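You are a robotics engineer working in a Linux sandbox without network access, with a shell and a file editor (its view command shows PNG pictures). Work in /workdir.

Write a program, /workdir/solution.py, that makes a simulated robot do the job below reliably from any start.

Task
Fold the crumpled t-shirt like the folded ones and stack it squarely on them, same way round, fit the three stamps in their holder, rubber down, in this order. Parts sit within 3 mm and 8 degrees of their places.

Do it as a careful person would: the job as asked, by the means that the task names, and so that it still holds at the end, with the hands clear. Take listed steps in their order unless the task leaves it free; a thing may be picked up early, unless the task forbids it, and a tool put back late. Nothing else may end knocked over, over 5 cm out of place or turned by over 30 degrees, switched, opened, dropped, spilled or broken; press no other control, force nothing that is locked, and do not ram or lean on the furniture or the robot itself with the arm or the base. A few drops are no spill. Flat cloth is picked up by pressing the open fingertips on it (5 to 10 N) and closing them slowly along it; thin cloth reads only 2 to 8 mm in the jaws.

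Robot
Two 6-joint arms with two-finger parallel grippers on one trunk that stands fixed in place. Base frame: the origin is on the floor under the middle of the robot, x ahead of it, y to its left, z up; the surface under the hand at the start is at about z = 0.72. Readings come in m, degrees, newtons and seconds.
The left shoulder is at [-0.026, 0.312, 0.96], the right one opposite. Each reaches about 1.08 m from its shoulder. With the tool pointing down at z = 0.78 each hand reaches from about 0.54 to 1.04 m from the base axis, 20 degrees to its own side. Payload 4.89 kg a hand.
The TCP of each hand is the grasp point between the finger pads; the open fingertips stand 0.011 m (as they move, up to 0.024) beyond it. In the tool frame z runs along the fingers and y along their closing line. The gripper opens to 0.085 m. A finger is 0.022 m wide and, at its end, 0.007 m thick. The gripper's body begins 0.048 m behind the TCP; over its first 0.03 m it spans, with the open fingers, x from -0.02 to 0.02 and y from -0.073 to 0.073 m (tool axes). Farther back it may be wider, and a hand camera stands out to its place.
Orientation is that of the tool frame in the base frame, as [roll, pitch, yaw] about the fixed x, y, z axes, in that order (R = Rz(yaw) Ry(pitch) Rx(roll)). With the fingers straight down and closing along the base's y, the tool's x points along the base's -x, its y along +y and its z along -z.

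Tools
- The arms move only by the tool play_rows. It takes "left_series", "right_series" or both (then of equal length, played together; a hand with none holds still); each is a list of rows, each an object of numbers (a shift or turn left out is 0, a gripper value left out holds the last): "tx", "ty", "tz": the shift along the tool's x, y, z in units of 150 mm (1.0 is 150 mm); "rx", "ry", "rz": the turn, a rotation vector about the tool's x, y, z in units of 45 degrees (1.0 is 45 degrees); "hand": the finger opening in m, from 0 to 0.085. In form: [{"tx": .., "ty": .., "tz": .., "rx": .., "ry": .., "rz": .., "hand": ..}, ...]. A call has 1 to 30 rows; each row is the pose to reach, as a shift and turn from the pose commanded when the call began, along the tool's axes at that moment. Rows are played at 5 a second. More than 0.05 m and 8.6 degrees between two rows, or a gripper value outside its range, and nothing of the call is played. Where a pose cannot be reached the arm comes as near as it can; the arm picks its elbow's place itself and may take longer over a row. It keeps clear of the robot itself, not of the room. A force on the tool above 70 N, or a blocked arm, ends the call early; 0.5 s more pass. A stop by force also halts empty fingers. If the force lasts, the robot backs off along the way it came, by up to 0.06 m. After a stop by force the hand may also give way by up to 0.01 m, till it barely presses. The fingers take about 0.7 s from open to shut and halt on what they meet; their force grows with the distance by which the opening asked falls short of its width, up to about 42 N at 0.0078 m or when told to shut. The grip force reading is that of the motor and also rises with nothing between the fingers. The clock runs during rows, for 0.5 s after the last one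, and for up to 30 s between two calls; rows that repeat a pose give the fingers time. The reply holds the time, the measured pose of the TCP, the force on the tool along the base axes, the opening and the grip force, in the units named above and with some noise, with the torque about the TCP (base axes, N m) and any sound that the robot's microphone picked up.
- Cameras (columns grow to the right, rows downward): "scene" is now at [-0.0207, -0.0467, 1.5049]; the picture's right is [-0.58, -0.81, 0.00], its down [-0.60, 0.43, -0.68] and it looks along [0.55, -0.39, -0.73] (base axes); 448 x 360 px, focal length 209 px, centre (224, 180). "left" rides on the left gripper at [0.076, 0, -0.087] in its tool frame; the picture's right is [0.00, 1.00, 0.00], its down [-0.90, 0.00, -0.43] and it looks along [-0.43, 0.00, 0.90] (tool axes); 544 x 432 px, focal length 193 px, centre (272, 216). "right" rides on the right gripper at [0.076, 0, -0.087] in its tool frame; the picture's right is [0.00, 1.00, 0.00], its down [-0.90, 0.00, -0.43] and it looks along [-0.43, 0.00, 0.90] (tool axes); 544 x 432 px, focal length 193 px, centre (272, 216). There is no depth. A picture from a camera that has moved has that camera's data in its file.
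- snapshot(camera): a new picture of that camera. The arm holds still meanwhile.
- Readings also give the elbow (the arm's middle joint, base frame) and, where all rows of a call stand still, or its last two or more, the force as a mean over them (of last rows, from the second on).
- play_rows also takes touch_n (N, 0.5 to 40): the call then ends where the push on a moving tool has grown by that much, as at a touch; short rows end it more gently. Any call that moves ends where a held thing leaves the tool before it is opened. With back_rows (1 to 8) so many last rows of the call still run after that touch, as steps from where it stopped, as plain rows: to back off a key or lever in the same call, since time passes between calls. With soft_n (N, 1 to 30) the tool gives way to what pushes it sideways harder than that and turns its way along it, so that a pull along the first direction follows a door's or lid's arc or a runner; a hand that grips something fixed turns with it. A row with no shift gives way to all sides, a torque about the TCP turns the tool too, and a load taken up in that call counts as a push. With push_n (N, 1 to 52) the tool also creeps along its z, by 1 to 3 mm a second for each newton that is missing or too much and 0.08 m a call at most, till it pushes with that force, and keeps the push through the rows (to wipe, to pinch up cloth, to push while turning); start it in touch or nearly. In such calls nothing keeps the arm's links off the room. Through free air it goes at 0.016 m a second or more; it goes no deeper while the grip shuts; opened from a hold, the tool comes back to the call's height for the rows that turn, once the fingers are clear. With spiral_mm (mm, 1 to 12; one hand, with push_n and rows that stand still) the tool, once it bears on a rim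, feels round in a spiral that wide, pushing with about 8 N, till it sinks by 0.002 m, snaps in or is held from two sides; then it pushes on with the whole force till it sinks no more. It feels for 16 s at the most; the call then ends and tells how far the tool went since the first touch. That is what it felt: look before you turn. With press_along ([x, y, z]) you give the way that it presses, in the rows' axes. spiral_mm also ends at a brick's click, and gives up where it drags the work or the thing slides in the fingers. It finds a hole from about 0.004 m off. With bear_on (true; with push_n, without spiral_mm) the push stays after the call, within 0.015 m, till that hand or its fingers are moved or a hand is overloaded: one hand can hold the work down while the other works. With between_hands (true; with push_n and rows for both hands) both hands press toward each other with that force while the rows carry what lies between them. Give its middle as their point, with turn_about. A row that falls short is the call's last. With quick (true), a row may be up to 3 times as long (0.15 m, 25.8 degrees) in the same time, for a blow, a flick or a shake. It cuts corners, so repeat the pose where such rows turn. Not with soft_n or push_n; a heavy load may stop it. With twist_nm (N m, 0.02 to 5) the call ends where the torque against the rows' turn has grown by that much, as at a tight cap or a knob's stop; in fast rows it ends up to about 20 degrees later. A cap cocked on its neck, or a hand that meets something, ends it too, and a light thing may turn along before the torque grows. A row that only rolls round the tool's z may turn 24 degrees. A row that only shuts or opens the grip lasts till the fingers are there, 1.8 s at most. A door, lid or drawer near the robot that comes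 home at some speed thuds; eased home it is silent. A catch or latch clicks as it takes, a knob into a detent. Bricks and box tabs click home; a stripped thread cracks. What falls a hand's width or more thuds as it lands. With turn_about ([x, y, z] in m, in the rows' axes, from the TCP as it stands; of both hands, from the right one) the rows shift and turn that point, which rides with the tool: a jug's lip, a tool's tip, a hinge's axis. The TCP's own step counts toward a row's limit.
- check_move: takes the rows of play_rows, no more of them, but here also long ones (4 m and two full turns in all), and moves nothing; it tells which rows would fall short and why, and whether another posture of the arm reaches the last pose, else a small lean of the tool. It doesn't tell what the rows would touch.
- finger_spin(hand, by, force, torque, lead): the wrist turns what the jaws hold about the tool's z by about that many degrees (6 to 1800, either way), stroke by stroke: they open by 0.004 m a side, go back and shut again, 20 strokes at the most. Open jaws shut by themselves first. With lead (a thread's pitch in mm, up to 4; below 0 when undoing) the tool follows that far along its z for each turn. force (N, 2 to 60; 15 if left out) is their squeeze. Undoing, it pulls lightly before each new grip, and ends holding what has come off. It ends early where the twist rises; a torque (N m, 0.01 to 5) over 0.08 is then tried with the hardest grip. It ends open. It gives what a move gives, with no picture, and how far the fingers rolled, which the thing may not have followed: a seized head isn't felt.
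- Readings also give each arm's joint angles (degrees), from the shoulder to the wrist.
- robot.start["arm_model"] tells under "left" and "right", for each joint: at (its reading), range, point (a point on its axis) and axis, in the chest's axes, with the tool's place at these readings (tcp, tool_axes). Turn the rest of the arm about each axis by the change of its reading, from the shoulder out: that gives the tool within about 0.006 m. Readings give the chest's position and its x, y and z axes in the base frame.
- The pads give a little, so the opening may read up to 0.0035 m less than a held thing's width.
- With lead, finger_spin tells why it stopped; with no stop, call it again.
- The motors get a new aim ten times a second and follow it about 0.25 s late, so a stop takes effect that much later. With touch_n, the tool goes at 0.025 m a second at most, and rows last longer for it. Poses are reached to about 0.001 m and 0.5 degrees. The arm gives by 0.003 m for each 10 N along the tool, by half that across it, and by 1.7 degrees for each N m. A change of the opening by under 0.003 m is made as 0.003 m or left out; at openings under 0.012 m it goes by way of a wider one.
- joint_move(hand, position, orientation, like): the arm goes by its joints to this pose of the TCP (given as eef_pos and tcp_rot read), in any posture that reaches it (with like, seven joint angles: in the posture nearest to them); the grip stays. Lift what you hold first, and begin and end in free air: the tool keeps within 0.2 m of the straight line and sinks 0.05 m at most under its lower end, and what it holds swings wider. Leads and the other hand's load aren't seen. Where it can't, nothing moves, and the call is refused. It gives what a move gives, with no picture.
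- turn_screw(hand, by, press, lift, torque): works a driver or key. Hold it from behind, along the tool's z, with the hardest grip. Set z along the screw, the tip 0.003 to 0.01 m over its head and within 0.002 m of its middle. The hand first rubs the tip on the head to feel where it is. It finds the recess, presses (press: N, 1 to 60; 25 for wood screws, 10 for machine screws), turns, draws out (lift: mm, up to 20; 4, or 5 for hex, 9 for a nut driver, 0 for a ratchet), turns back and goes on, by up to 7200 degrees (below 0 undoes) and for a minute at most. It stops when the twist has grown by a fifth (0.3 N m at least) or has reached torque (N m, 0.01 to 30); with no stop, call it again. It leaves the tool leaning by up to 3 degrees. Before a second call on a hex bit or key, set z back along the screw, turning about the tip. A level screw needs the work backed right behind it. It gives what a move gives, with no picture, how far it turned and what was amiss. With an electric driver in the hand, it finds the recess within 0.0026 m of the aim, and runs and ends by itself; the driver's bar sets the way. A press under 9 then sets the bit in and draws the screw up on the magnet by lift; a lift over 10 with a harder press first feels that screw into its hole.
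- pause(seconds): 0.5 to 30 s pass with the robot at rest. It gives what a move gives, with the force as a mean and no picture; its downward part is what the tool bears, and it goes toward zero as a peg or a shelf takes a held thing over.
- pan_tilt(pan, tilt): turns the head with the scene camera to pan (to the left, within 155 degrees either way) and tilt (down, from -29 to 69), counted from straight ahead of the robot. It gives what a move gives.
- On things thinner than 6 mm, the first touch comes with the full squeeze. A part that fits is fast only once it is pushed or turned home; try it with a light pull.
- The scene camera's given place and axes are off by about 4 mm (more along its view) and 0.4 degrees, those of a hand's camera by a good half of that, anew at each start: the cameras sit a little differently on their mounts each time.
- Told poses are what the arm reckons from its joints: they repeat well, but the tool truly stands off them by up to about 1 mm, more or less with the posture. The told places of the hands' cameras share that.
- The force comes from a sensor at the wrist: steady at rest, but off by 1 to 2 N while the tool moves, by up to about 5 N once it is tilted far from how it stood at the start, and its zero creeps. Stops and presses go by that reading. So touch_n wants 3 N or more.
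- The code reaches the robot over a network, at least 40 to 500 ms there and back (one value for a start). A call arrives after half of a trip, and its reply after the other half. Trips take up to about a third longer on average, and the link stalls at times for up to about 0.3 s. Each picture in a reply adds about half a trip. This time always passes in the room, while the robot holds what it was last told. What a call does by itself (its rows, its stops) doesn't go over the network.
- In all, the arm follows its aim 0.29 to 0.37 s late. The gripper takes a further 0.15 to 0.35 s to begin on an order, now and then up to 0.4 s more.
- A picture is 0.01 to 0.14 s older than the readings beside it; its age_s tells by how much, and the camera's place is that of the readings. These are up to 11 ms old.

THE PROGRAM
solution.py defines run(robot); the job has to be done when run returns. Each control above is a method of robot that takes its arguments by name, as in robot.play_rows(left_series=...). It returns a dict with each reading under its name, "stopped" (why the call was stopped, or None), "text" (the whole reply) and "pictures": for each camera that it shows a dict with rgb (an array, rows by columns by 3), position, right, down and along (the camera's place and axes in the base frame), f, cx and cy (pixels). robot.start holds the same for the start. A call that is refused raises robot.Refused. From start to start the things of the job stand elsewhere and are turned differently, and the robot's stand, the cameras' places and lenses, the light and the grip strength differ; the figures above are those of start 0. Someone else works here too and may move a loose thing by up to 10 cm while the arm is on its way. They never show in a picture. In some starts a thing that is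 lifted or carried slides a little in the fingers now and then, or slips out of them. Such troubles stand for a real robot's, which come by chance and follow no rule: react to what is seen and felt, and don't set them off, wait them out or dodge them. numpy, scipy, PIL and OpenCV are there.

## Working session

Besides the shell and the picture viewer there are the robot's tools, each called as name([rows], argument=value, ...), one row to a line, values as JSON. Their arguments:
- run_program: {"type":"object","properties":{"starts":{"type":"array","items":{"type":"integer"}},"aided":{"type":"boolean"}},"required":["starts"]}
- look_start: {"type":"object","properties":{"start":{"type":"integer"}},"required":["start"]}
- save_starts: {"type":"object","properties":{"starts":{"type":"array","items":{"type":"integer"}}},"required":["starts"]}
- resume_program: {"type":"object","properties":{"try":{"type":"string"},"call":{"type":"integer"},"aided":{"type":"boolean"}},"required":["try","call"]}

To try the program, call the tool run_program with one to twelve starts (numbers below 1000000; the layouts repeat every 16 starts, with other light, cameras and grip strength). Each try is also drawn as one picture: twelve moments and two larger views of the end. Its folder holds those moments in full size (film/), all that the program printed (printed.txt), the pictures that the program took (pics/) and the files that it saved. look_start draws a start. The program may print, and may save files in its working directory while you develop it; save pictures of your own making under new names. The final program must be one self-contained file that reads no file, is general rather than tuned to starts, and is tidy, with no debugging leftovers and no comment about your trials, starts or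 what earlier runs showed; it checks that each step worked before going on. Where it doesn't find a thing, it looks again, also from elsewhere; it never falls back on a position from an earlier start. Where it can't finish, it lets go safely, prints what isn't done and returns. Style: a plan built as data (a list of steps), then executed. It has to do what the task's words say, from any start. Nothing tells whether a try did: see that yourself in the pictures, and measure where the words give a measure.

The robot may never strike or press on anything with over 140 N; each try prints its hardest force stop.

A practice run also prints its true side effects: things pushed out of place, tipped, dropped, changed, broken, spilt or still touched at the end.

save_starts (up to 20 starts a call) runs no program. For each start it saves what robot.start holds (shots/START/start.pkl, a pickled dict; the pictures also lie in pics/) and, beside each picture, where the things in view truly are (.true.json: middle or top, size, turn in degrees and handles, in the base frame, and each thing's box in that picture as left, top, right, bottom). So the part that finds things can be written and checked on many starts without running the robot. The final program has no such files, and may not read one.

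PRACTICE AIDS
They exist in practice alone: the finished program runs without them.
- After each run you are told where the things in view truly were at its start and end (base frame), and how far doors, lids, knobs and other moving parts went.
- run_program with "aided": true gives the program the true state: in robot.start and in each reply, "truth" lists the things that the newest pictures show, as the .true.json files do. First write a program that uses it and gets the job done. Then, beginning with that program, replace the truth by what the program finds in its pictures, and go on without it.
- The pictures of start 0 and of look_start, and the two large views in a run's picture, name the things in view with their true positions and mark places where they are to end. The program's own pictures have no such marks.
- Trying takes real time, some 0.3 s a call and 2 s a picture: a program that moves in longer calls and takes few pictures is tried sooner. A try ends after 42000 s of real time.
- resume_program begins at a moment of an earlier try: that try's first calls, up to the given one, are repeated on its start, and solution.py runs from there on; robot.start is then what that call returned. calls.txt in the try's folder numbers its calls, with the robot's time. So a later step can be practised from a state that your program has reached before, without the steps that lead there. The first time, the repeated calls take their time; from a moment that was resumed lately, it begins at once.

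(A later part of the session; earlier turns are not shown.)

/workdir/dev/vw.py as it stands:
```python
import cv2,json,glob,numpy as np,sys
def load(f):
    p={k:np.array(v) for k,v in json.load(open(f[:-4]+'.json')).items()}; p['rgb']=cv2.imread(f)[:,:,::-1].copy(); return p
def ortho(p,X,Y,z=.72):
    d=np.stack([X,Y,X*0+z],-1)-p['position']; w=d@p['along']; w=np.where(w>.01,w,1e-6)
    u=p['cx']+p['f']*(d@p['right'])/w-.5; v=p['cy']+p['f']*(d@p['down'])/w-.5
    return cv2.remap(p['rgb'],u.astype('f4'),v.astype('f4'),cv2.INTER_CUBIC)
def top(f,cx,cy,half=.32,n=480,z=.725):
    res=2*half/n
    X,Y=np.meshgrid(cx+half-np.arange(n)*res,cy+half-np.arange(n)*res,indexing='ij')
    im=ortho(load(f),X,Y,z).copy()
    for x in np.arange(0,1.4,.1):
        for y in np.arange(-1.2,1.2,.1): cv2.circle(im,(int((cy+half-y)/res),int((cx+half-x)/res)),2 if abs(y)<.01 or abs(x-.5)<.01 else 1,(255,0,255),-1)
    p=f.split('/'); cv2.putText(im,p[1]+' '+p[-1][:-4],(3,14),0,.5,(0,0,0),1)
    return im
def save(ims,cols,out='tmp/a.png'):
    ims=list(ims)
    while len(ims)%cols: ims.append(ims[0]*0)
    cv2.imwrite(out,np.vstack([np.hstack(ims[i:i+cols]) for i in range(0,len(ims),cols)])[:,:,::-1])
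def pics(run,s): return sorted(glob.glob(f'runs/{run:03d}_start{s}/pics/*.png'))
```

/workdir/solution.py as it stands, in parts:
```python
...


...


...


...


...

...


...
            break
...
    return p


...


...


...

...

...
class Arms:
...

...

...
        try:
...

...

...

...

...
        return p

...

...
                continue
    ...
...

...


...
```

View /workdir/tmp/a.png

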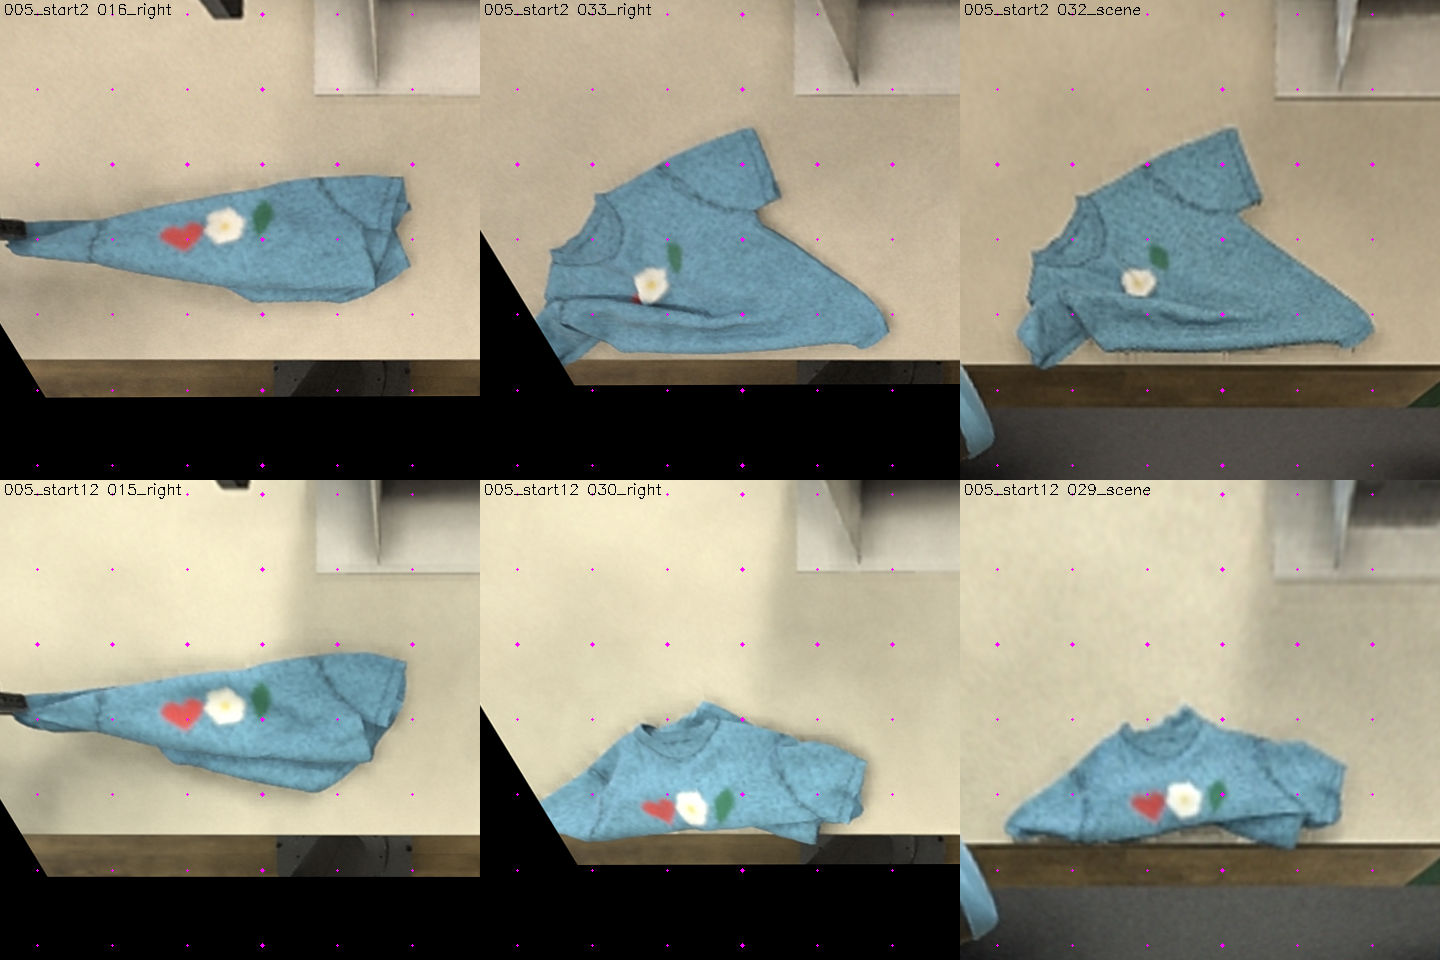

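```bash
cd /workdir; mkdir -p src
cat > src/a_base.py <<'E'
import itertools
from collections import namedtuple

import cv2
import numpy as np
from scipy import ndimage
from scipy.optimize import least_squares
from scipy.spatial import cKDTree
from scipy.spatial.transform import Rotation

HANDS = ("left", "right")
TABLE_Z = 0.72
OPEN = 0.085


class Setback(Exception):
    """An action did not work out; the scene has to be looked at anew."""


class Unfinished(Exception):
    """A step of the plan cannot be completed."""


# ---------------------------------------------------------------- geometry

def vec(*numbers):
    return np.array(numbers, float)


def norm(v):
    return np.linalg.norm(v, axis=-1)


def unit(v):
    v = np.asarray(v, float)
    return v / np.maximum(norm(v), 1e-9)[..., None]


def heading(degrees):
    angle = np.radians(degrees)
    return np.stack([np.cos(angle), np.sin(angle)], -1)


def bearing(v):
    v = np.asarray(v)
    return np.degrees(np.arctan2(v[..., 1], v[..., 0]))


def wrap(degrees, period=360.0):
    return (degrees + period / 2) % period - period / 2


def turned(points, degrees):
    points = np.asarray(points, float)
    c, s = np.cos(np.radians(degrees)), np.sin(np.radians(degrees))
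    x, y = points[..., 0], points[..., 1]
    return np.stack([c * x - s * y, s * x + c * y], -1)


def placed(points, place):
    """Points of a flat thing's own frame in the base frame; place is (x, y, degrees)."""
    place = np.asarray(place, float)
    return turned(points, place[..., 2]) + place[..., :2]


def unplaced(points, place):
    return turned(np.asarray(points) - place[:2], -place[2])


def other(hand):
    return HANDS[hand == "left"]


# ---------------------------------------------------------------- the arms' build
# A pose is (x, y, z, yaw, lean x, lean y). At yaw 0 the fingers close along the base's y;
# the lean, in degrees, is the way in which they point off the vertical.

SIDE = {"left": 1.0, "right": -1.0}
ARM_FOOT = {hand: vec(0.06, 0.42 * SIDE[hand]) for hand in HANDS}
SHOULDER_Z, UPPER_ARM, FOREARM = 0.96, 0.425, 0.392
WRIST_ASIDE, WRIST_AHEAD, TOOL_LENGTH = 0.134, 0.1, 0.242
STRETCH_LIMIT = 0.80
NEAREST_REACH = 0.27
ROLL_LIMIT = 160.0


def pose(xy, z, yaw=0.0, lean=(0.0, 0.0)):
    xy, lean = np.asarray(xy, float), np.asarray(lean, float)
    return np.stack(np.broadcast_arrays(xy[..., 0], xy[..., 1], z, yaw, lean[..., 0], lean[..., 1]), -1)


def raised(p, by):
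    return p + vec(0, 0, by, 0, 0, 0)


def tool_axes(p):
    tilt = Rotation.from_rotvec([p[5], -p[4], 0], degrees=True)
    return (tilt * Rotation.from_euler("z", p[3], degrees=True)).as_matrix() @ np.diag([-1.0, 1.0, -1.0])


def pointing(p):
    tilt = np.radians(norm(p[..., 4:]))[..., None]
    return np.concatenate([unit(p[..., 4:]) * np.sin(tilt), -np.cos(tilt)], -1)


def fingertip(gap):
    """How far the fingertips stand beyond the TCP at this opening."""
    return 0.011 + 0.94 * (np.sqrt(0.05715 ** 2 - (gap / 2 - 0.005) ** 2) - 0.0431)


Posture = namedtuple("Posture", "stretch swing joints")


def posture(hand, p):
    """How far the arm is stretched and swung at poses p, and its joints from the TCP to the elbow."""
    along = pointing(p)
    wrist = p[..., :3] - TOOL_LENGTH * along
    out = wrist[..., :2] - ARM_FOOT[hand]
    swing = bearing(out) + SIDE[hand] * np.degrees(np.arcsin(WRIST_ASIDE / np.maximum(norm(out), WRIST_ASIDE)))
    level = np.zeros(np.shape(swing) + (1,))
    aside = np.concatenate([heading(swing - 90 * SIDE[hand]), level], -1)
    knuckle = wrist - WRIST_AHEAD * SIDE[hand] * unit(np.cross(aside, along))
    forearm_end = knuckle - WRIST_ASIDE * aside
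    shoulder = np.append(ARM_FOOT[hand], SHOULDER_Z)
    stretch = norm(forearm_end - shoulder)
    line = unit(forearm_end - shoulder)
    ahead = np.minimum((stretch ** 2 + UPPER_ARM ** 2 - FOREARM ** 2) / (2 * stretch), UPPER_ARM)[..., None]
    elbow = shoulder + ahead * line + np.sqrt(UPPER_ARM ** 2 - ahead ** 2) * SIDE[hand] * np.cross(aside, line)
    return Posture(stretch, swing, np.stack([p[..., :3], wrist, knuckle, forearm_end, elbow], -2))


def within_reach(hand, p):
    """The poses p, leaning outwards as far as it takes to reach them."""
    p = np.array(p, float)
    outwards = unit(p[..., :2] - ARM_FOOT[hand])
    for _ in range(20):
        short = (posture(hand, p).stretch > STRETCH_LIMIT - 0.01) & (np.sum(p[..., 4:] * outwards, -1) < 55)
        if not np.any(short):
            break
        p[..., 4:] += 5.0 * outwards * short[..., None]
    return p


def roll(hand, p):
    """The last joint's turn from the middle of its range."""
    return p[..., 3] - posture(hand, p).swing


def arm_balls(hand, p):
    """Middles and radii of balls that cover the gripper, its camera and the arm up to the elbow."""
    joints = posture(hand, p).joints
    spots = [(0, 0.0, 0.02), (0, 0.3, 0.05), (0, 0.6, 0.05), (0, 1.0, 0.06), (1, 1.0, 0.06), (2, 0.5, 0.06),
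             (2, 1.0, 0.06), (3, 0.25, 0.055), (3, 0.5, 0.055), (3, 0.75, 0.06), (3, 1.0, 0.08)]
    middles = [joints[..., i, :] * (1 - t) + joints[..., i + 1, :] * t for i, t, _ in spots]
    along = pointing(p)
    back = np.concatenate([-heading(p[..., 3]), np.zeros(p.shape[:-1] + (1,))], -1)
    back = unit(back - along * np.sum(back * along, -1, keepdims=True))
    middles.append(p[..., :3] - 0.095 * along + 0.076 * back)
    return np.stack(middles, -2), vec(*[radius for _, _, radius in spots], 0.035)


def arms_apart(left, right):
    (a, ra), (b, rb) = arm_balls("left", left), arm_balls("right", right)
    return (norm(a[..., :, None, :] - b[..., None, :, :]) - ra[:, None] - rb).min((-1, -2))


# ---------------------------------------------------------------- moving

ROW_TIME = 0.2
FAST, BRISK, GENTLE, CREEP = 0.55, 0.35, 0.2, 0.06

Leg = namedtuple("Leg", "poses speed gaps", defaults=(FAST, {}))


def grip_leg(hands, gap):
    return Leg({}, gaps={hand: gap for hand in hands})


class Arms:
    """Plays legs of motion, given as poses in the base frame, and keeps the newest readings."""

    def __init__(self, robot):
        self.robot = robot
        self.readings = robot.start

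    def call(self, control, **arguments):
        try:
            reply = getattr(self.robot, control)(**arguments)
        except self.robot.Refused as refusal:
            raise Setback(f"{control} was refused: {refusal}") from refusal
        if "left_eef_pos" in reply:
            self.readings = reply
        return reply

    def snapshot(self, camera):
        return self.call("snapshot", camera=camera)["pictures"][camera]

    def gap(self, hand):
        return self.readings[hand + "_finger_gap"]

    def force(self, hand):
        return vec(*self.readings[hand + "_contact_force"])

    def pose(self, hand):
        position = self.readings[hand + "_eef_pos"]
        axes = Rotation.from_euler("xyz", self.readings[hand + "_tcp_rot"], degrees=True).as_matrix()
        lean = unit(axes[:2, 2]) * np.degrees(np.arctan2(norm(axes[:2, 2]), -axes[2, 2]))
        upright = Rotation.from_rotvec([-lean[1], lean[0], 0], degrees=True).as_matrix() @ axes
        p = pose(position[:2], position[2], bearing(-upright[:2, 0]), lean)
        p[3] += wrap(roll(hand, p)) - roll(hand, p)
        return p

    def aim(self, hand):
        """The pose that the hand is told to hold: where it is, plus what the arm gives under a push."""
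        push = self.force(hand)[2]
        return raised(self.pose(hand), -0.0003 * push if push > 3 else 0.0)

    def rows(self, legs, quick):
        """The legs as rows for each hand; motion eases in and out wherever the hands rest."""
        hands = [hand for hand in HANDS if any(hand in leg.poses or hand in leg.gaps for leg in legs)]
        first = np.array([self.aim(hand) for hand in hands])
        here, stations = first, []
        for moving, group in itertools.groupby(legs, lambda leg: bool(leg.poses)):
            group = list(group)
            if not moving:
                stations += [(here, leg.gaps) for leg in group]
                continue
            knots, times = [here], [0.0]
            for leg in group:
                here = np.array([leg.poses.get(hand, p) for hand, p in zip(hands, here)])
                change = here - knots[-1]
                turn = (abs(change[:, 3]) + norm(change[:, 4:])).max() / (110.0 if quick else 40.0)
                times.append(times[-1] + max(norm(change[:, :3]).max() / leg.speed, turn, 1e-3))
                knots.append(here)
            paces = np.ones(int(np.ceil(times[-1] / ROW_TIME + 1.1)))
            paces[0], paces[-1] = 0.55, 0.35
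            for time in np.cumsum(paces) / paces.sum() * times[-1]:
                i = min(np.searchsorted(times, time), len(group)) - 1
                share = (time - times[i]) / (times[i + 1] - times[i])
                gaps = {hand: gap for leg in group[:i + 1] for hand, gap in leg.gaps.items()}
                stations.append((knots[i] + share * (knots[i + 1] - knots[i]), gaps))
        series = {}
        for k, hand in enumerate(hands):
            axes = tool_axes(first[k])
            series[hand + "_series"] = []
            for poses, gaps in stations:
                shift = axes.T @ (poses[k, :3] - first[k, :3]) / 0.15
                turn = Rotation.from_matrix(axes.T @ tool_axes(poses[k])).as_rotvec(degrees=True) / 45
                row = dict(zip(("tx", "ty", "tz", "rx", "ry", "rz"), np.round([*shift, *turn], 6).tolist()))
                if hand in gaps:
                    row["hand"] = float(gaps[hand])
                series[hand + "_series"].append(row)
        return series

    def play(self, *legs, **options):
        """Plays the legs in one call where they fit into one, and returns the last reply."""
        series = self.rows(legs, quick=not options)
        count = len(next(iter(series.values())))
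        if count > 30:
            if len(legs) == 1:
                halfway = {hand: (self.pose(hand) + p) / 2 for hand, p in legs[0].poses.items()}
                legs = (legs[0]._replace(poses=halfway), legs[0])
            reply = self.play(*legs[:len(legs) // 2], **options)
            return reply if cut_short(reply) else self.play(*legs[len(legs) // 2:], **options)
        if not options and any(long_rows(rows) for rows in series.values()):
            options = {"quick": True}
        return self.call("play_rows", **series, **options)

    def move(self, *legs):
        reply = self.play(*legs)
        if cut_short(reply):
            raise Setback(f"a move ended early ({reply['stopped'] or 'out of reach'})")


def long_rows(rows):
    steps = np.diff([[0.0] * 6] + [list(row.values())[:6] for row in rows], axis=0)
    return norm(steps[:, :3]).max() * 0.15 > 0.049 or norm(steps[:, 3:]).max() * 45 > 8.4


def cut_short(reply):
    return bool(reply["stopped"]) or "out of reach" in reply["text"]

E
cat > dev/dbg.py <<'E'

# ---- dev harness
import time, json, pickle, traceback
LOG=open('log.txt','w')
np.set_printoptions(precision=3,suppress=True,linewidth=200)
def log(*a): print(*a,file=LOG,flush=True)
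HEAPS={0:(.462,-.886),1:(.362,-.058),2:(.385,-.039),3:(.429,-.774),4:(.363,-.822),5:(.376,-.895),6:(.852,-.318),7:(.39,-.868),8:(.392,-.117),9:(.364,-.062),10:(.344,-.027),11:(.424,-.176),12:(.462,-.009),13:(.355,-.019),14:(.41,-.075),15:(.326,-.047)}
class Spy:
    def __init__(s,robot):
        s.r=robot; s.start=robot.start; s.Refused=robot.Refused; s.n=0; s.true={}; s.note(s.start); s.tag=''
    def note(s,r):
        for t in r.get('truth',[]):
            if t['name']=='folded blue t-shirt' and t['centre'][2]<.74: continue
            s.true[t['name']]=t
    def layout(s):
        c=s.true['blue t-shirt']['centre'][:2]; return min(HEAPS,key=lambda k:norm(vec(*HEAPS[k])-c))
    def __getattr__(s,name):
        def f(**k):
            t=time.time()
            try: r=getattr(s.r,name)(**k)
            except s.Refused as e: log('REFUSED',name,e); raise
            s.n+=1; s.note(r)
            if name=='check_move': return r
            if name=='snapshot':
                sh=s.true.get('blue t-shirt')
                log(s.n,'snap',k['camera'],s.tag,*([sh['own_corners'],sh['neck'],sh['lies_open'],sh['top_z']] if sh else []))
                p=dict(r['pictures'][k['camera']]); fn='s%03d_%s_%s'%(s.n,k['camera'],s.tag)
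                cv2.imwrite(fn+'.png',p.pop('rgb')[:,:,::-1]); p={a:np.array(b).tolist() for a,b in p.items()}
                if sh: p['own']=sh['own_corners']+[sh['neck']]
                json.dump(p,open(fn+'.json','w')); return r
            log(s.n,name.replace('play_rows','go'),*['%s=%s'%(a.replace('_series',''),b if 'series' not in a else len(b)) for a,b in k.items()],'real %.0f'%(time.time()-t),'t',r.get('t'),(r.get('stopped') or '')[:90],
              *['%s %s F%s g%s/%s'%(h[0],r.get(h+'_eef_pos'),r.get(h+'_contact_force'),r.get(h+'_finger_gap'),r.get(h+'_grasp_force')) for h in HANDS if h+'_series' in k])
            extra=[l for l in r['text'].split('\n') if not l.startswith(('t:','left_','right_','chest','head','left joints','right joints','stopped in'))]
            if extra: log('     ',extra)
            return r
        return f
E
cat > dev/e4.py <<'E'
def run(robot):
    spy=Spy(robot); a=Arms(spy); L=spy.layout(); rng=np.random.default_rng(L); out=[]
    a.move(Leg({'left':pose([.5,.3],1.1),'right':pose([.5,-.3],1.1)}))
    for h in HANDS: log(a.pose(h),posture(h,a.pose(h)),a.readings[h+'_elbow'],a.readings[h+'_joint angles'])
    for i in range(130):
        c=vec(rng.uniform(.35,.75),rng.uniform(-.3,.3)); d=heading(90+rng.uniform(-130,130)); z=rng.choice([.75,.75,.95,1.15])
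        w=rng.uniform(.04,.17)
        if i%4==3:
            P={'left':pose(ARM_FOOT['left']+heading(rng.uniform(-80,80))*rng.uniform(.2,.36),z,rng.uniform(-150,150),rng.normal(0,12,2)*rng.integers(2)),'right':a.pose('right')}
            legs=[Leg(P)]
        else:
            P={h:within_reach(h,pose(c+SIDE[h]*d*w,z,rng.uniform(-130,130),rng.normal(0,15,2)*rng.integers(2))) for h in HANDS}
            legs=[Leg({h:P[h]+vec(0,.15*SIDE[h],0,0,0,0) for h in HANDS}),Leg(P,.07)]
        S=a.rows(legs,True)
        if len(S['left_series'])>30: continue
        r=a.call('check_move',**S)
        out.append(({h:a.aim(h) for h in HANDS},S,r['text']))
    pickle.dump(out,open('checks.pkl','wb'))
    if L in (0,3):
        for xy in ([.5,.3],[.8,.15]):
            a.move(Leg({'left':pose(xy,.8)},gaps={'left':0.0}),Leg({'left':pose(xy,.77)},GENTLE))
            a.play(Leg({'left':pose(xy,.72)},.02),touch_n=4)
            a.play(*[Leg({},gaps={'left':0.0})]*4,push_n=7)
            a.move(Leg({'left':pose(xy,.8)}))
        xy=[.4,-.55]
        for g in (0.0,.03,.05,.07,.085):
            a.move(Leg({'right':pose(xy,.8)},gaps={'right':g}),Leg({'right':pose(xy,.725+fingertip(g))},GENTLE))
            a.play(*[Leg({},gaps={'right':g})]*8,push_n=7); log('tip',g,a.pose('right')[2]-.72,fingertip(g))
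E
cat src/a_base.py dev/dbg.py dev/e4.py > solution.py; python3 -c "
exec(open('src/a_base.py').read())
print(posture('left',pose([.4683,-.0747],1.0)),posture('right',pose([.3646,-.5504],1.0378)))"
```

```text
Posture(stretch=np.float64(0.5979538906961038), swing=np.float64(-38.40717162008279), joints=array([[ 0.4683    , -0.0747    ,  1.        ],
       [ 0.4683    , -0.0747    ,  1.242     ],
       [ 0.38993843, -0.01257541,  1.242     ],
       [ 0.47318538,  0.09242909,  1.242     ],
       [ 0.17945649,  0.32529561,  1.35671933]])) Posture(stretch=np.float64(0.3788068823297764), swing=np.float64(-47.0306733795875), joints=array([[ 0.3646    , -0.5504    ,  1.0378    ],
       [ 0.3646    , -0.5504    ,  1.2798    ],
       [ 0.29643933, -0.47722813,  1.2798    ],
       [ 0.19838902, -0.56856343,  1.2798    ],
       [-0.06528334, -0.28550578,  1.34319759]]))
```

run_program(starts=[0,1,2], aided=true)

```text
start 0: the program ran to its end; ended at 90 s after 149 calls; force stops 0; side effects: none; picture: runs/006_start0/film.png
truly, at the start (base frame, m): blue t-shirt middle [0.462, -0.886, 0.755], its own corners (two of the hem, then the upper outer ends) [[0.417, -0.899, 0.723], [0.459, -0.899, 0.721], [0.518, -0.95, 0.721], [0.425, -0.788, 0.721]], the middle of its top edge [0.512, -0.863, 0.726], 20% lying open; square stamp middle [0.444, -0.35, 0.736], turned 171.0 degrees; round stamp middle [0.57, -0.093, 0.736], turned -84.0 degrees; oblong stamp middle [0.559, -0.271, 0.736], turned -21.0 degrees; folded blue t-shirt middle [0.376, -0.15, 0.751], turned -89.0 degrees; folded blue t-shirt middle [0.387, -0.157, 0.73], turned -91.0 degrees
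truly, at the end (base frame, m): blue t-shirt middle [0.462, -0.886, 0.755], its own corners (two of the hem, then the upper outer ends) [[0.417, -0.899, 0.723], [0.459, -0.899, 0.721], [0.518, -0.95, 0.721], [0.425, -0.788, 0.721]], the middle of its top edge [0.512, -0.863, 0.726], 20% lying open; square stamp middle [0.444, -0.35, 0.736], turned 171.0 degrees; round stamp middle [0.57, -0.093, 0.736], turned -84.0 degrees; oblong stamp middle [0.559, -0.271, 0.736], turned -21.0 degrees; forme leaflet middle [1.021, 0.365, 0.853], turned 90.0 degrees; folded blue t-shirt middle [0.387, -0.157, 0.73], turned -91.0 degrees; folded blue t-shirt middle [0.376, -0.15, 0.751], turned -89.0 degrees

start 1: the program ran to its end; ended at 22 s after 131 calls; force stops 0; side effects: none; picture: runs/006_start1/film.png
truly, at the start (base frame, m): blue t-shirt middle [0.362, -0.058, 0.755], its own corners (two of the hem, then the upper outer ends) [[0.321, -0.079, 0.723], [0.362, -0.072, 0.721], [0.43, -0.11, 0.721], [0.308, 0.031, 0.721]], the middle of its top edge [0.407, -0.027, 0.727], 21% lying open; square stamp middle [0.479, 0.431, 0.736], turned 176.0 degrees; round stamp middle [0.515, 0.659, 0.736], turned -97.0 degrees; oblong stamp middle [0.515, 0.524, 0.736], turned 156.0 degrees; folded blue t-shirt middle [0.333, 0.603, 0.751], turned -89.0 degrees; folded blue t-shirt middle [0.344, 0.596, 0.73], turned -91.0 degrees; gift crate leaflet middle [0.641, -0.33, 0.853], turned 90.0 degrees; short divider middle [0.83, -0.175, 0.751], turned 180.0 degrees
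truly, at the end (base frame, m): blue t-shirt middle [0.362, -0.058, 0.755], its own corners (two of the hem, then the upper outer ends) [[0.321, -0.079, 0.723], [0.362, -0.072, 0.721], [0.43, -0.11, 0.721], [0.308, 0.031, 0.721]], the middle of its top edge [0.407, -0.027, 0.727], 21% lying open; square stamp middle [0.479, 0.431, 0.736], turned 176.0 degrees; round stamp middle [0.515, 0.659, 0.736], turned -97.0 degrees; oblong stamp middle [0.515, 0.524, 0.736], turned 156.0 degrees; gift crate leaflet middle [0.641, -0.33, 0.853], turned 90.0 degrees

start 2: the program ran to its end; ended at 49 s after 131 calls; force stops 0; side effects: none; picture: runs/006_start2/film.png
truly, at the start (base frame, m): blue t-shirt middle [0.385, -0.039, 0.755], its own corners (two of the hem, then the upper outer ends) [[0.339, -0.042, 0.723], [0.379, -0.051, 0.721], [0.426, -0.114, 0.721], [0.372, 0.064, 0.721]], the middle of its top edge [0.439, -0.029, 0.726], 21% lying open; square stamp middle [0.56, 0.57, 0.736], turned -78.0 degrees; round stamp middle [0.568, 0.74, 0.736], turned -101.0 degrees; oblong stamp middle [0.68, 0.457, 0.736], turned 18.0 degrees; gift crate leaflet middle [0.691, -0.28, 0.853], turned 90.0 degrees; folded blue t-shirt middle [0.382, 0.668, 0.751], turned -86.0 degrees
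truly, at the end (base frame, m): blue t-shirt middle [0.385, -0.039, 0.755], its own corners (two of the hem, then the upper outer ends) [[0.339, -0.042, 0.723], [0.379, -0.051, 0.721], [0.426, -0.114, 0.721], [0.372, 0.064, 0.721]], the middle of its top edge [0.439, -0.029, 0.726], 21% lying open; square stamp middle [0.56, 0.57, 0.736], turned -78.0 degrees; round stamp middle [0.568, 0.74, 0.736], turned -101.0 degrees; oblong stamp middle [0.68, 0.457, 0.736], turned 18.0 degrees; gift crate leaflet middle [0.691, -0.28, 0.853], turned 90.0 degrees
```

```bash
cd /workdir; tail -n 26 runs/006_start0/log.txt | cut -c1-200; cat > tmp/chk.py <<'E'
exec(open('src/a_base.py').read())
import pickle,re,collections
np.set_printoptions(precision=3,suppress=True,linewidth=200)
def topose(h,p0,row):
    A=tool_axes(p0); v=np.array(list(row.values())[:6])
    R=A@Rotation.from_rotvec(v[3:]*45,degrees=True).as_matrix()
    a=Arms.__new__(Arms); a.readings={h+'_eef_pos':p0[:3]+A@v[:3]*.15,h+'_tcp_rot':Rotation.from_matrix(R).as_euler('xyz',degrees=True)}
    return a.pose(h)
ok=[];bad=collections.defaultdict(list);shown=0
for s in (0,1,2):
    for p0,S,t in pickle.load(open(f'runs/006_start{s}/checks.pkl','rb')):
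        P={h:np.array([topose(h,p0[h],r) for r in S[h+'_series']]) for h in HANDS}
        m=[(int(x[0]),x[1]) for x in re.findall(r'row (\d+): ([^;]*);',t)]
        if shown<3: print(t[:400]); shown+=1
        n=min(m)[0]-1 if m else len(P['left'])
        ok+=[(P['left'][i],P['right'][i]) for i in range(n)]
        if m: bad[min(m)[1]].append((P['left'][n],P['right'][n]))
pickle.dump((ok,dict(bad)),open('tmp/chk.pkl','wb'))
def st(X):
    X=np.array(X); l,r=X[:,0],X[:,1]; q=[0,1,10,50,90,99,100]
    print('  apart',np.percentile(arms_apart(l,r),q),'stretch',np.percentile(np.maximum(posture('left',l).stretch,posture('right',r).stretch),q))
    print('  rad',np.percentile(norm(l[:,:2]-ARM_FOOT['left']),q),'roll',np.percentile(np.maximum(abs(roll('left',l)),abs(roll('right',r))),q))
print('ok',len(ok)); st(ok)
for k,v in bad.items(): print(k,len(v)); st(v)
E
python3 tmp/chk.py
```

```text
       [ 0.4  , -0.297,  1.342],
       [ 0.396, -0.43 ,  1.342],
       [ 0.006, -0.418,  1.382]])) [0.007, -0.411, 1.3819] [-1.8, -7.2, 0.0, 103.1, 95.8, 90.2, -1.7]
132 go left=5 quick=True real 7 t 51.7  l [0.5003, 0.2998, 0.7696] F[0.0, 0.3, 0.2] g0.0/30.4
133 go left=14 touch_n=4 real 10 t 54.5 stopped in row 10 (left hand): the force on the tool changed by as much as was asked; the  l [0.5001, 0.2995, 0.7441] F[0.7, 0.1, 0.9] g0.0/31.3
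134 go left=4 push_n=7 real 8 t 56.3  l [0.5, 0.2995, 0.7441] F[-1.0, 0.3, 6.2] g0.0/31.3
135 go left=2 real 5 t 57.7  l [0.4994, 0.3005, 0.7998] F[-0.3, 0.1, -0.1] g0.0/30.6
136 go left=5 quick=True real 9 t 59.7  l [0.8004, 0.1499, 0.7686] F[0.0, 0.7, 0.8] g0.0/30.9
137 go left=14 touch_n=4 real 12 t 62.4 stopped in row 9 (left hand): the force on the tool changed by as much as was asked; the c l [0.8005, 0.1498, 0.7441] F[-0.7, 0.5, 1.4] g0.0/31.4
138 go left=4 push_n=7 real 7 t 64.2  l [0.8005, 0.1498, 0.7441] F[-2.1, 1.3, 6.5] g0.0/31.4
139 go left=2 real 5 t 65.7  l [0.8005, 0.1504, 0.7986] F[0.1, 0.7, -0.3] g0.0/31.1
140 go right=7 quick=True real 9 t 68.3  r [0.3991, -0.5499, 0.7488] F[-0.2, -0.4, 0.6] g0.0/30.9
141 go right=8 push_n=7 real 9 t 70.9  r [0.3991, -0.5498, 0.7437] F[-1.3, 0.7, 6.6] g0.0/30.5
tip 0.0 0.023700000000000054 0.024001005755395377
142 go right=3 quick=True real 8 t 73.5  r [0.4, -0.5498, 0.7484] F[-0.4, 0.3, 0.3] g0.03/0.0
143 go right=8 push_n=7 real 9 t 76.1  r [0.3999, -0.5498, 0.7436] F[-1.4, 1.2, 6.5] g0.03/0.0
tip 0.03 0.023600000000000065 0.02337820964376512
144 go right=3 quick=True real 6 t 77.7  r [0.3999, -0.5495, 0.7453] F[0.0, 0.4, 0.0] g0.0502/0.1
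145 go right=8 push_n=7 real 10 t 80.4  r [0.3999, -0.5496, 0.7409] F[-1.0, 0.3, 7.0] g0.0502/0.6
tip 0.05 0.02090000000000003 0.020810008594308142
146 go right=4 real 6 t 82.3  r [0.3995, -0.5494, 0.7407] F[-0.4, -0.2, 0.4] g0.07/0.0
147 go right=8 push_n=7 real 9 t 85.0  r [0.3996, -0.5496, 0.7359] F[-1.3, 0.4, 6.6] g0.0703/1.1
tip 0.07 0.015900000000000025 0.016210236909980247
148 go right=4 real 6 t 86.8  r [0.3998, -0.5497, 0.7358] F[-0.3, 0.1, 0.3] g0.0851/0.1
149 go right=8 push_n=7 real 10 t 89.5  r [0.3999, -0.5497, 0.7305] F[-1.0, 0.2, 6.6] g0.0855/0.2
tip 0.085 0.010500000000000065 0.011024664765875056
left hand would fall short: row 12 (row 12: the arm would meet the other arm; short by 0.007 m and 0.0 degrees; another posture of the arm reaches the last pose)
right hand would fall short: row 12 (row 12: the arm would meet the other arm; short by 0.007 m and 0.0 degrees; another posture of the arm reaches the last pose)
left hand would fall short: row 17, 18 (row 17: the arm would meet the other arm; short by 0.008 m and 0.0 degrees; another posture of the arm reaches the last pose)
right hand would fall short: row 17 (row 17: the arm would meet the other arm; short by 0.007 m and 0.0 degrees; another posture of the arm reaches the last pose)
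every row is in reach
ok 5206
  apart [-0.081 -0.04   0.024  0.211  0.465  0.613  0.773] stretch [0.22  0.326 0.459 0.569 0.742 0.782 0.813]
  rad [0.197 0.264 0.36  0.538 0.769 0.936 1.025] roll [  0.772   3.96   16.376  79.74  135.808 159.905 176.224]
the arm would meet the other arm 52
  apart [-0.076 -0.069 -0.056 -0.035 -0.02   0.023  0.063] stretch [0.438 0.463 0.553 0.672 0.769 0.78  0.784]
  rad [0.388 0.391 0.477 0.632 0.842 0.978 1.007] roll [ 13.598  14.196  48.717  90.067 142.232 159.393 159.696]
joint 6 at its end (1 is at the shoulder) 12
  apart [0.016 0.024 0.111 0.543 0.724 0.771 0.776] stretch [0.508 0.508 0.508 0.508 0.51  0.616 0.629]
  rad [0.2   0.204 0.241 0.292 0.458 0.711 0.74 ] roll [151.486 152.014 156.345 172.822 178.638 179.766 179.884]
the arm would meet the robot's body 39
  apart [0.114 0.134 0.213 0.514 0.626 0.667 0.669] stretch [0.266 0.27  0.458 0.508 0.518 0.607 0.613]
  rad [0.204 0.208 0.224 0.267 0.61  0.696 0.71 ] roll [  7.481  11.184  22.35   78.246 124.405 159.311 160.357]
joint 3 at its end (1 is at the shoulder) 1
  apart [-0.012 -0.012 -0.012 -0.012 -0.012 -0.012 -0.012] stretch [0.822 0.822 0.822 0.822 0.822 0.822 0.822]
  rad [0.604 0.604 0.604 0.604 0.604 0.604 0.604] roll [77.948 77.948 77.948 77.948 77.948 77.948 77.948]
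```

```bash
cd /workdir; cat > tmp/chk2.py <<'E'
exec(open('src/a_base.py').read())
import pickle
np.set_printoptions(precision=2,suppress=True,linewidth=200)
ok,bad=pickle.load(open('tmp/chk.pkl','rb'))
def d(h,p):
    ps=posture(h,p); l=turned(p[4:],-ps.swing)
    return 'rad %.2f z %.2f str %.2f roll %4.0f lean out %3.0f side %3.0f'%(norm(p[:2]-ARM_FOOT[h]),p[2],ps.stretch,roll(h,p),l[0],l[1]*SIDE[h])
B=bad["the arm would meet the robot's body"]
B.sort(key=lambda x:norm(x[0][:2]-ARM_FOOT['left']))
for l,r in B[::2]:
    print(d('left',l), '|', d('right',r) if norm(l[:2]-ARM_FOOT['left'])>.37 else '')
X=np.array(ok)
s=np.minimum(posture('left',X[:,0]).stretch,posture('right',X[:,1]).stretch); print(np.sort(s)[:20])
X=np.array(B)
s=np.minimum(posture('left',X[:,0]).stretch,posture('right',X[:,1]).stretch); print(np.sort(s))
for l,r in bad["the arm would meet the other arm"]:
    if arms_apart(l,r)>-.02: print('%.3f'%arms_apart(l,r),l,r)
E
python3 tmp/chk2.py
```

```text
rad 0.20 z 0.75 str 0.06 roll   81 lean out   0 side  -0 | 
rad 0.22 z 0.83 str 0.14 roll  -92 lean out   0 side   0 | 
rad 0.22 z 0.77 str 0.12 roll   58 lean out -11 side  -7 | 
rad 0.23 z 0.77 str 0.10 roll  -19 lean out  -0 side   0 | 
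rad 0.23 z 0.78 str 0.10 roll -113 lean out   0 side  -0 | 
rad 0.23 z 0.77 str 0.09 roll  -79 lean out  -3 side  -9 | 
rad 0.24 z 0.75 str 0.13 roll -109 lean out -16 side -13 | 
rad 0.25 z 0.95 str 0.22 roll  -77 lean out   2 side -17 | 
rad 0.26 z 0.78 str 0.14 roll  -90 lean out   0 side   0 | 
rad 0.27 z 0.85 str 0.14 roll -113 lean out  14 side  20 | 
rad 0.27 z 0.75 str 0.14 roll  -95 lean out   0 side  -0 | 
rad 0.27 z 0.77 str 0.08 roll  -70 lean out   9 side -10 | 
rad 0.29 z 0.83 str 0.12 roll  -14 lean out  18 side   0 | 
rad 0.30 z 0.83 str 0.14 roll  -81 lean out   3 side -18 | 
rad 0.31 z 0.77 str 0.13 roll   72 lean out  -4 side -25 | 
rad 0.48 z 0.76 str 0.28 roll  -71 lean out  17 side -13 | rad 0.26 z 0.76 str 0.13 roll -132 lean out   8 side  17
rad 0.55 z 0.75 str 0.44 roll   52 lean out   0 side   0 | rad 0.27 z 0.75 str 0.13 roll  134 lean out   0 side  -0
rad 0.61 z 0.76 str 0.50 roll  -46 lean out   0 side   0 | rad 0.27 z 0.76 str 0.14 roll  -99 lean out  -0 side   0
rad 0.65 z 0.75 str 0.54 roll  -29 lean out   0 side   0 | rad 0.25 z 0.75 str 0.14 roll  -54 lean out  -5 side   1
rad 0.71 z 0.75 str 0.61 roll   -9 lean out  -7 side -16 | rad 0.27 z 0.75 str 0.14 roll   46 lean out   0 side  -0
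[0.15 0.15 0.15 0.15 0.15 0.15 0.15 0.15 0.15 0.15 0.15 0.15 0.16 0.16 0.16 0.16 0.16 0.16 0.16 0.16]
[0.06 0.08 0.09 0.09 0.09 0.1  0.1  0.1  0.1  0.11 0.11 0.11 0.12 0.12 0.13 0.13 0.13 0.13 0.13 0.14 0.14 0.14 0.14 0.14 0.14 0.14 0.14 0.14 0.14 0.14 0.14 0.14 0.14 0.14 0.14 0.15 0.15 0.16 0.22]
0.063 [  0.57  -0.25   0.75 -91.32  15.47   2.42] [  0.9   -0.34   0.75  83.82  -5.33 -18.53]
-0.018 [   0.47   -0.29    0.95 -128.33    5.45    7.16] [  0.65  -0.2    0.95 -46.88  -7.09   8.8 ]
-0.017 [   0.54   -0.12    0.75 -102.13    0.     -0.  ] [ 0.78 -0.1   0.75 99.96 16.18 10.84]
-0.015 [ 0.47 -0.01  0.75 19.36  7.17 -1.15] [  0.72   0.01   0.75 -71.08  26.5    5.32]
-0.017 [  0.23  -0.13   0.75  56.33 -11.76   1.84] [  0.47  -0.11   0.75 117.66   0.    -0.  ]
```

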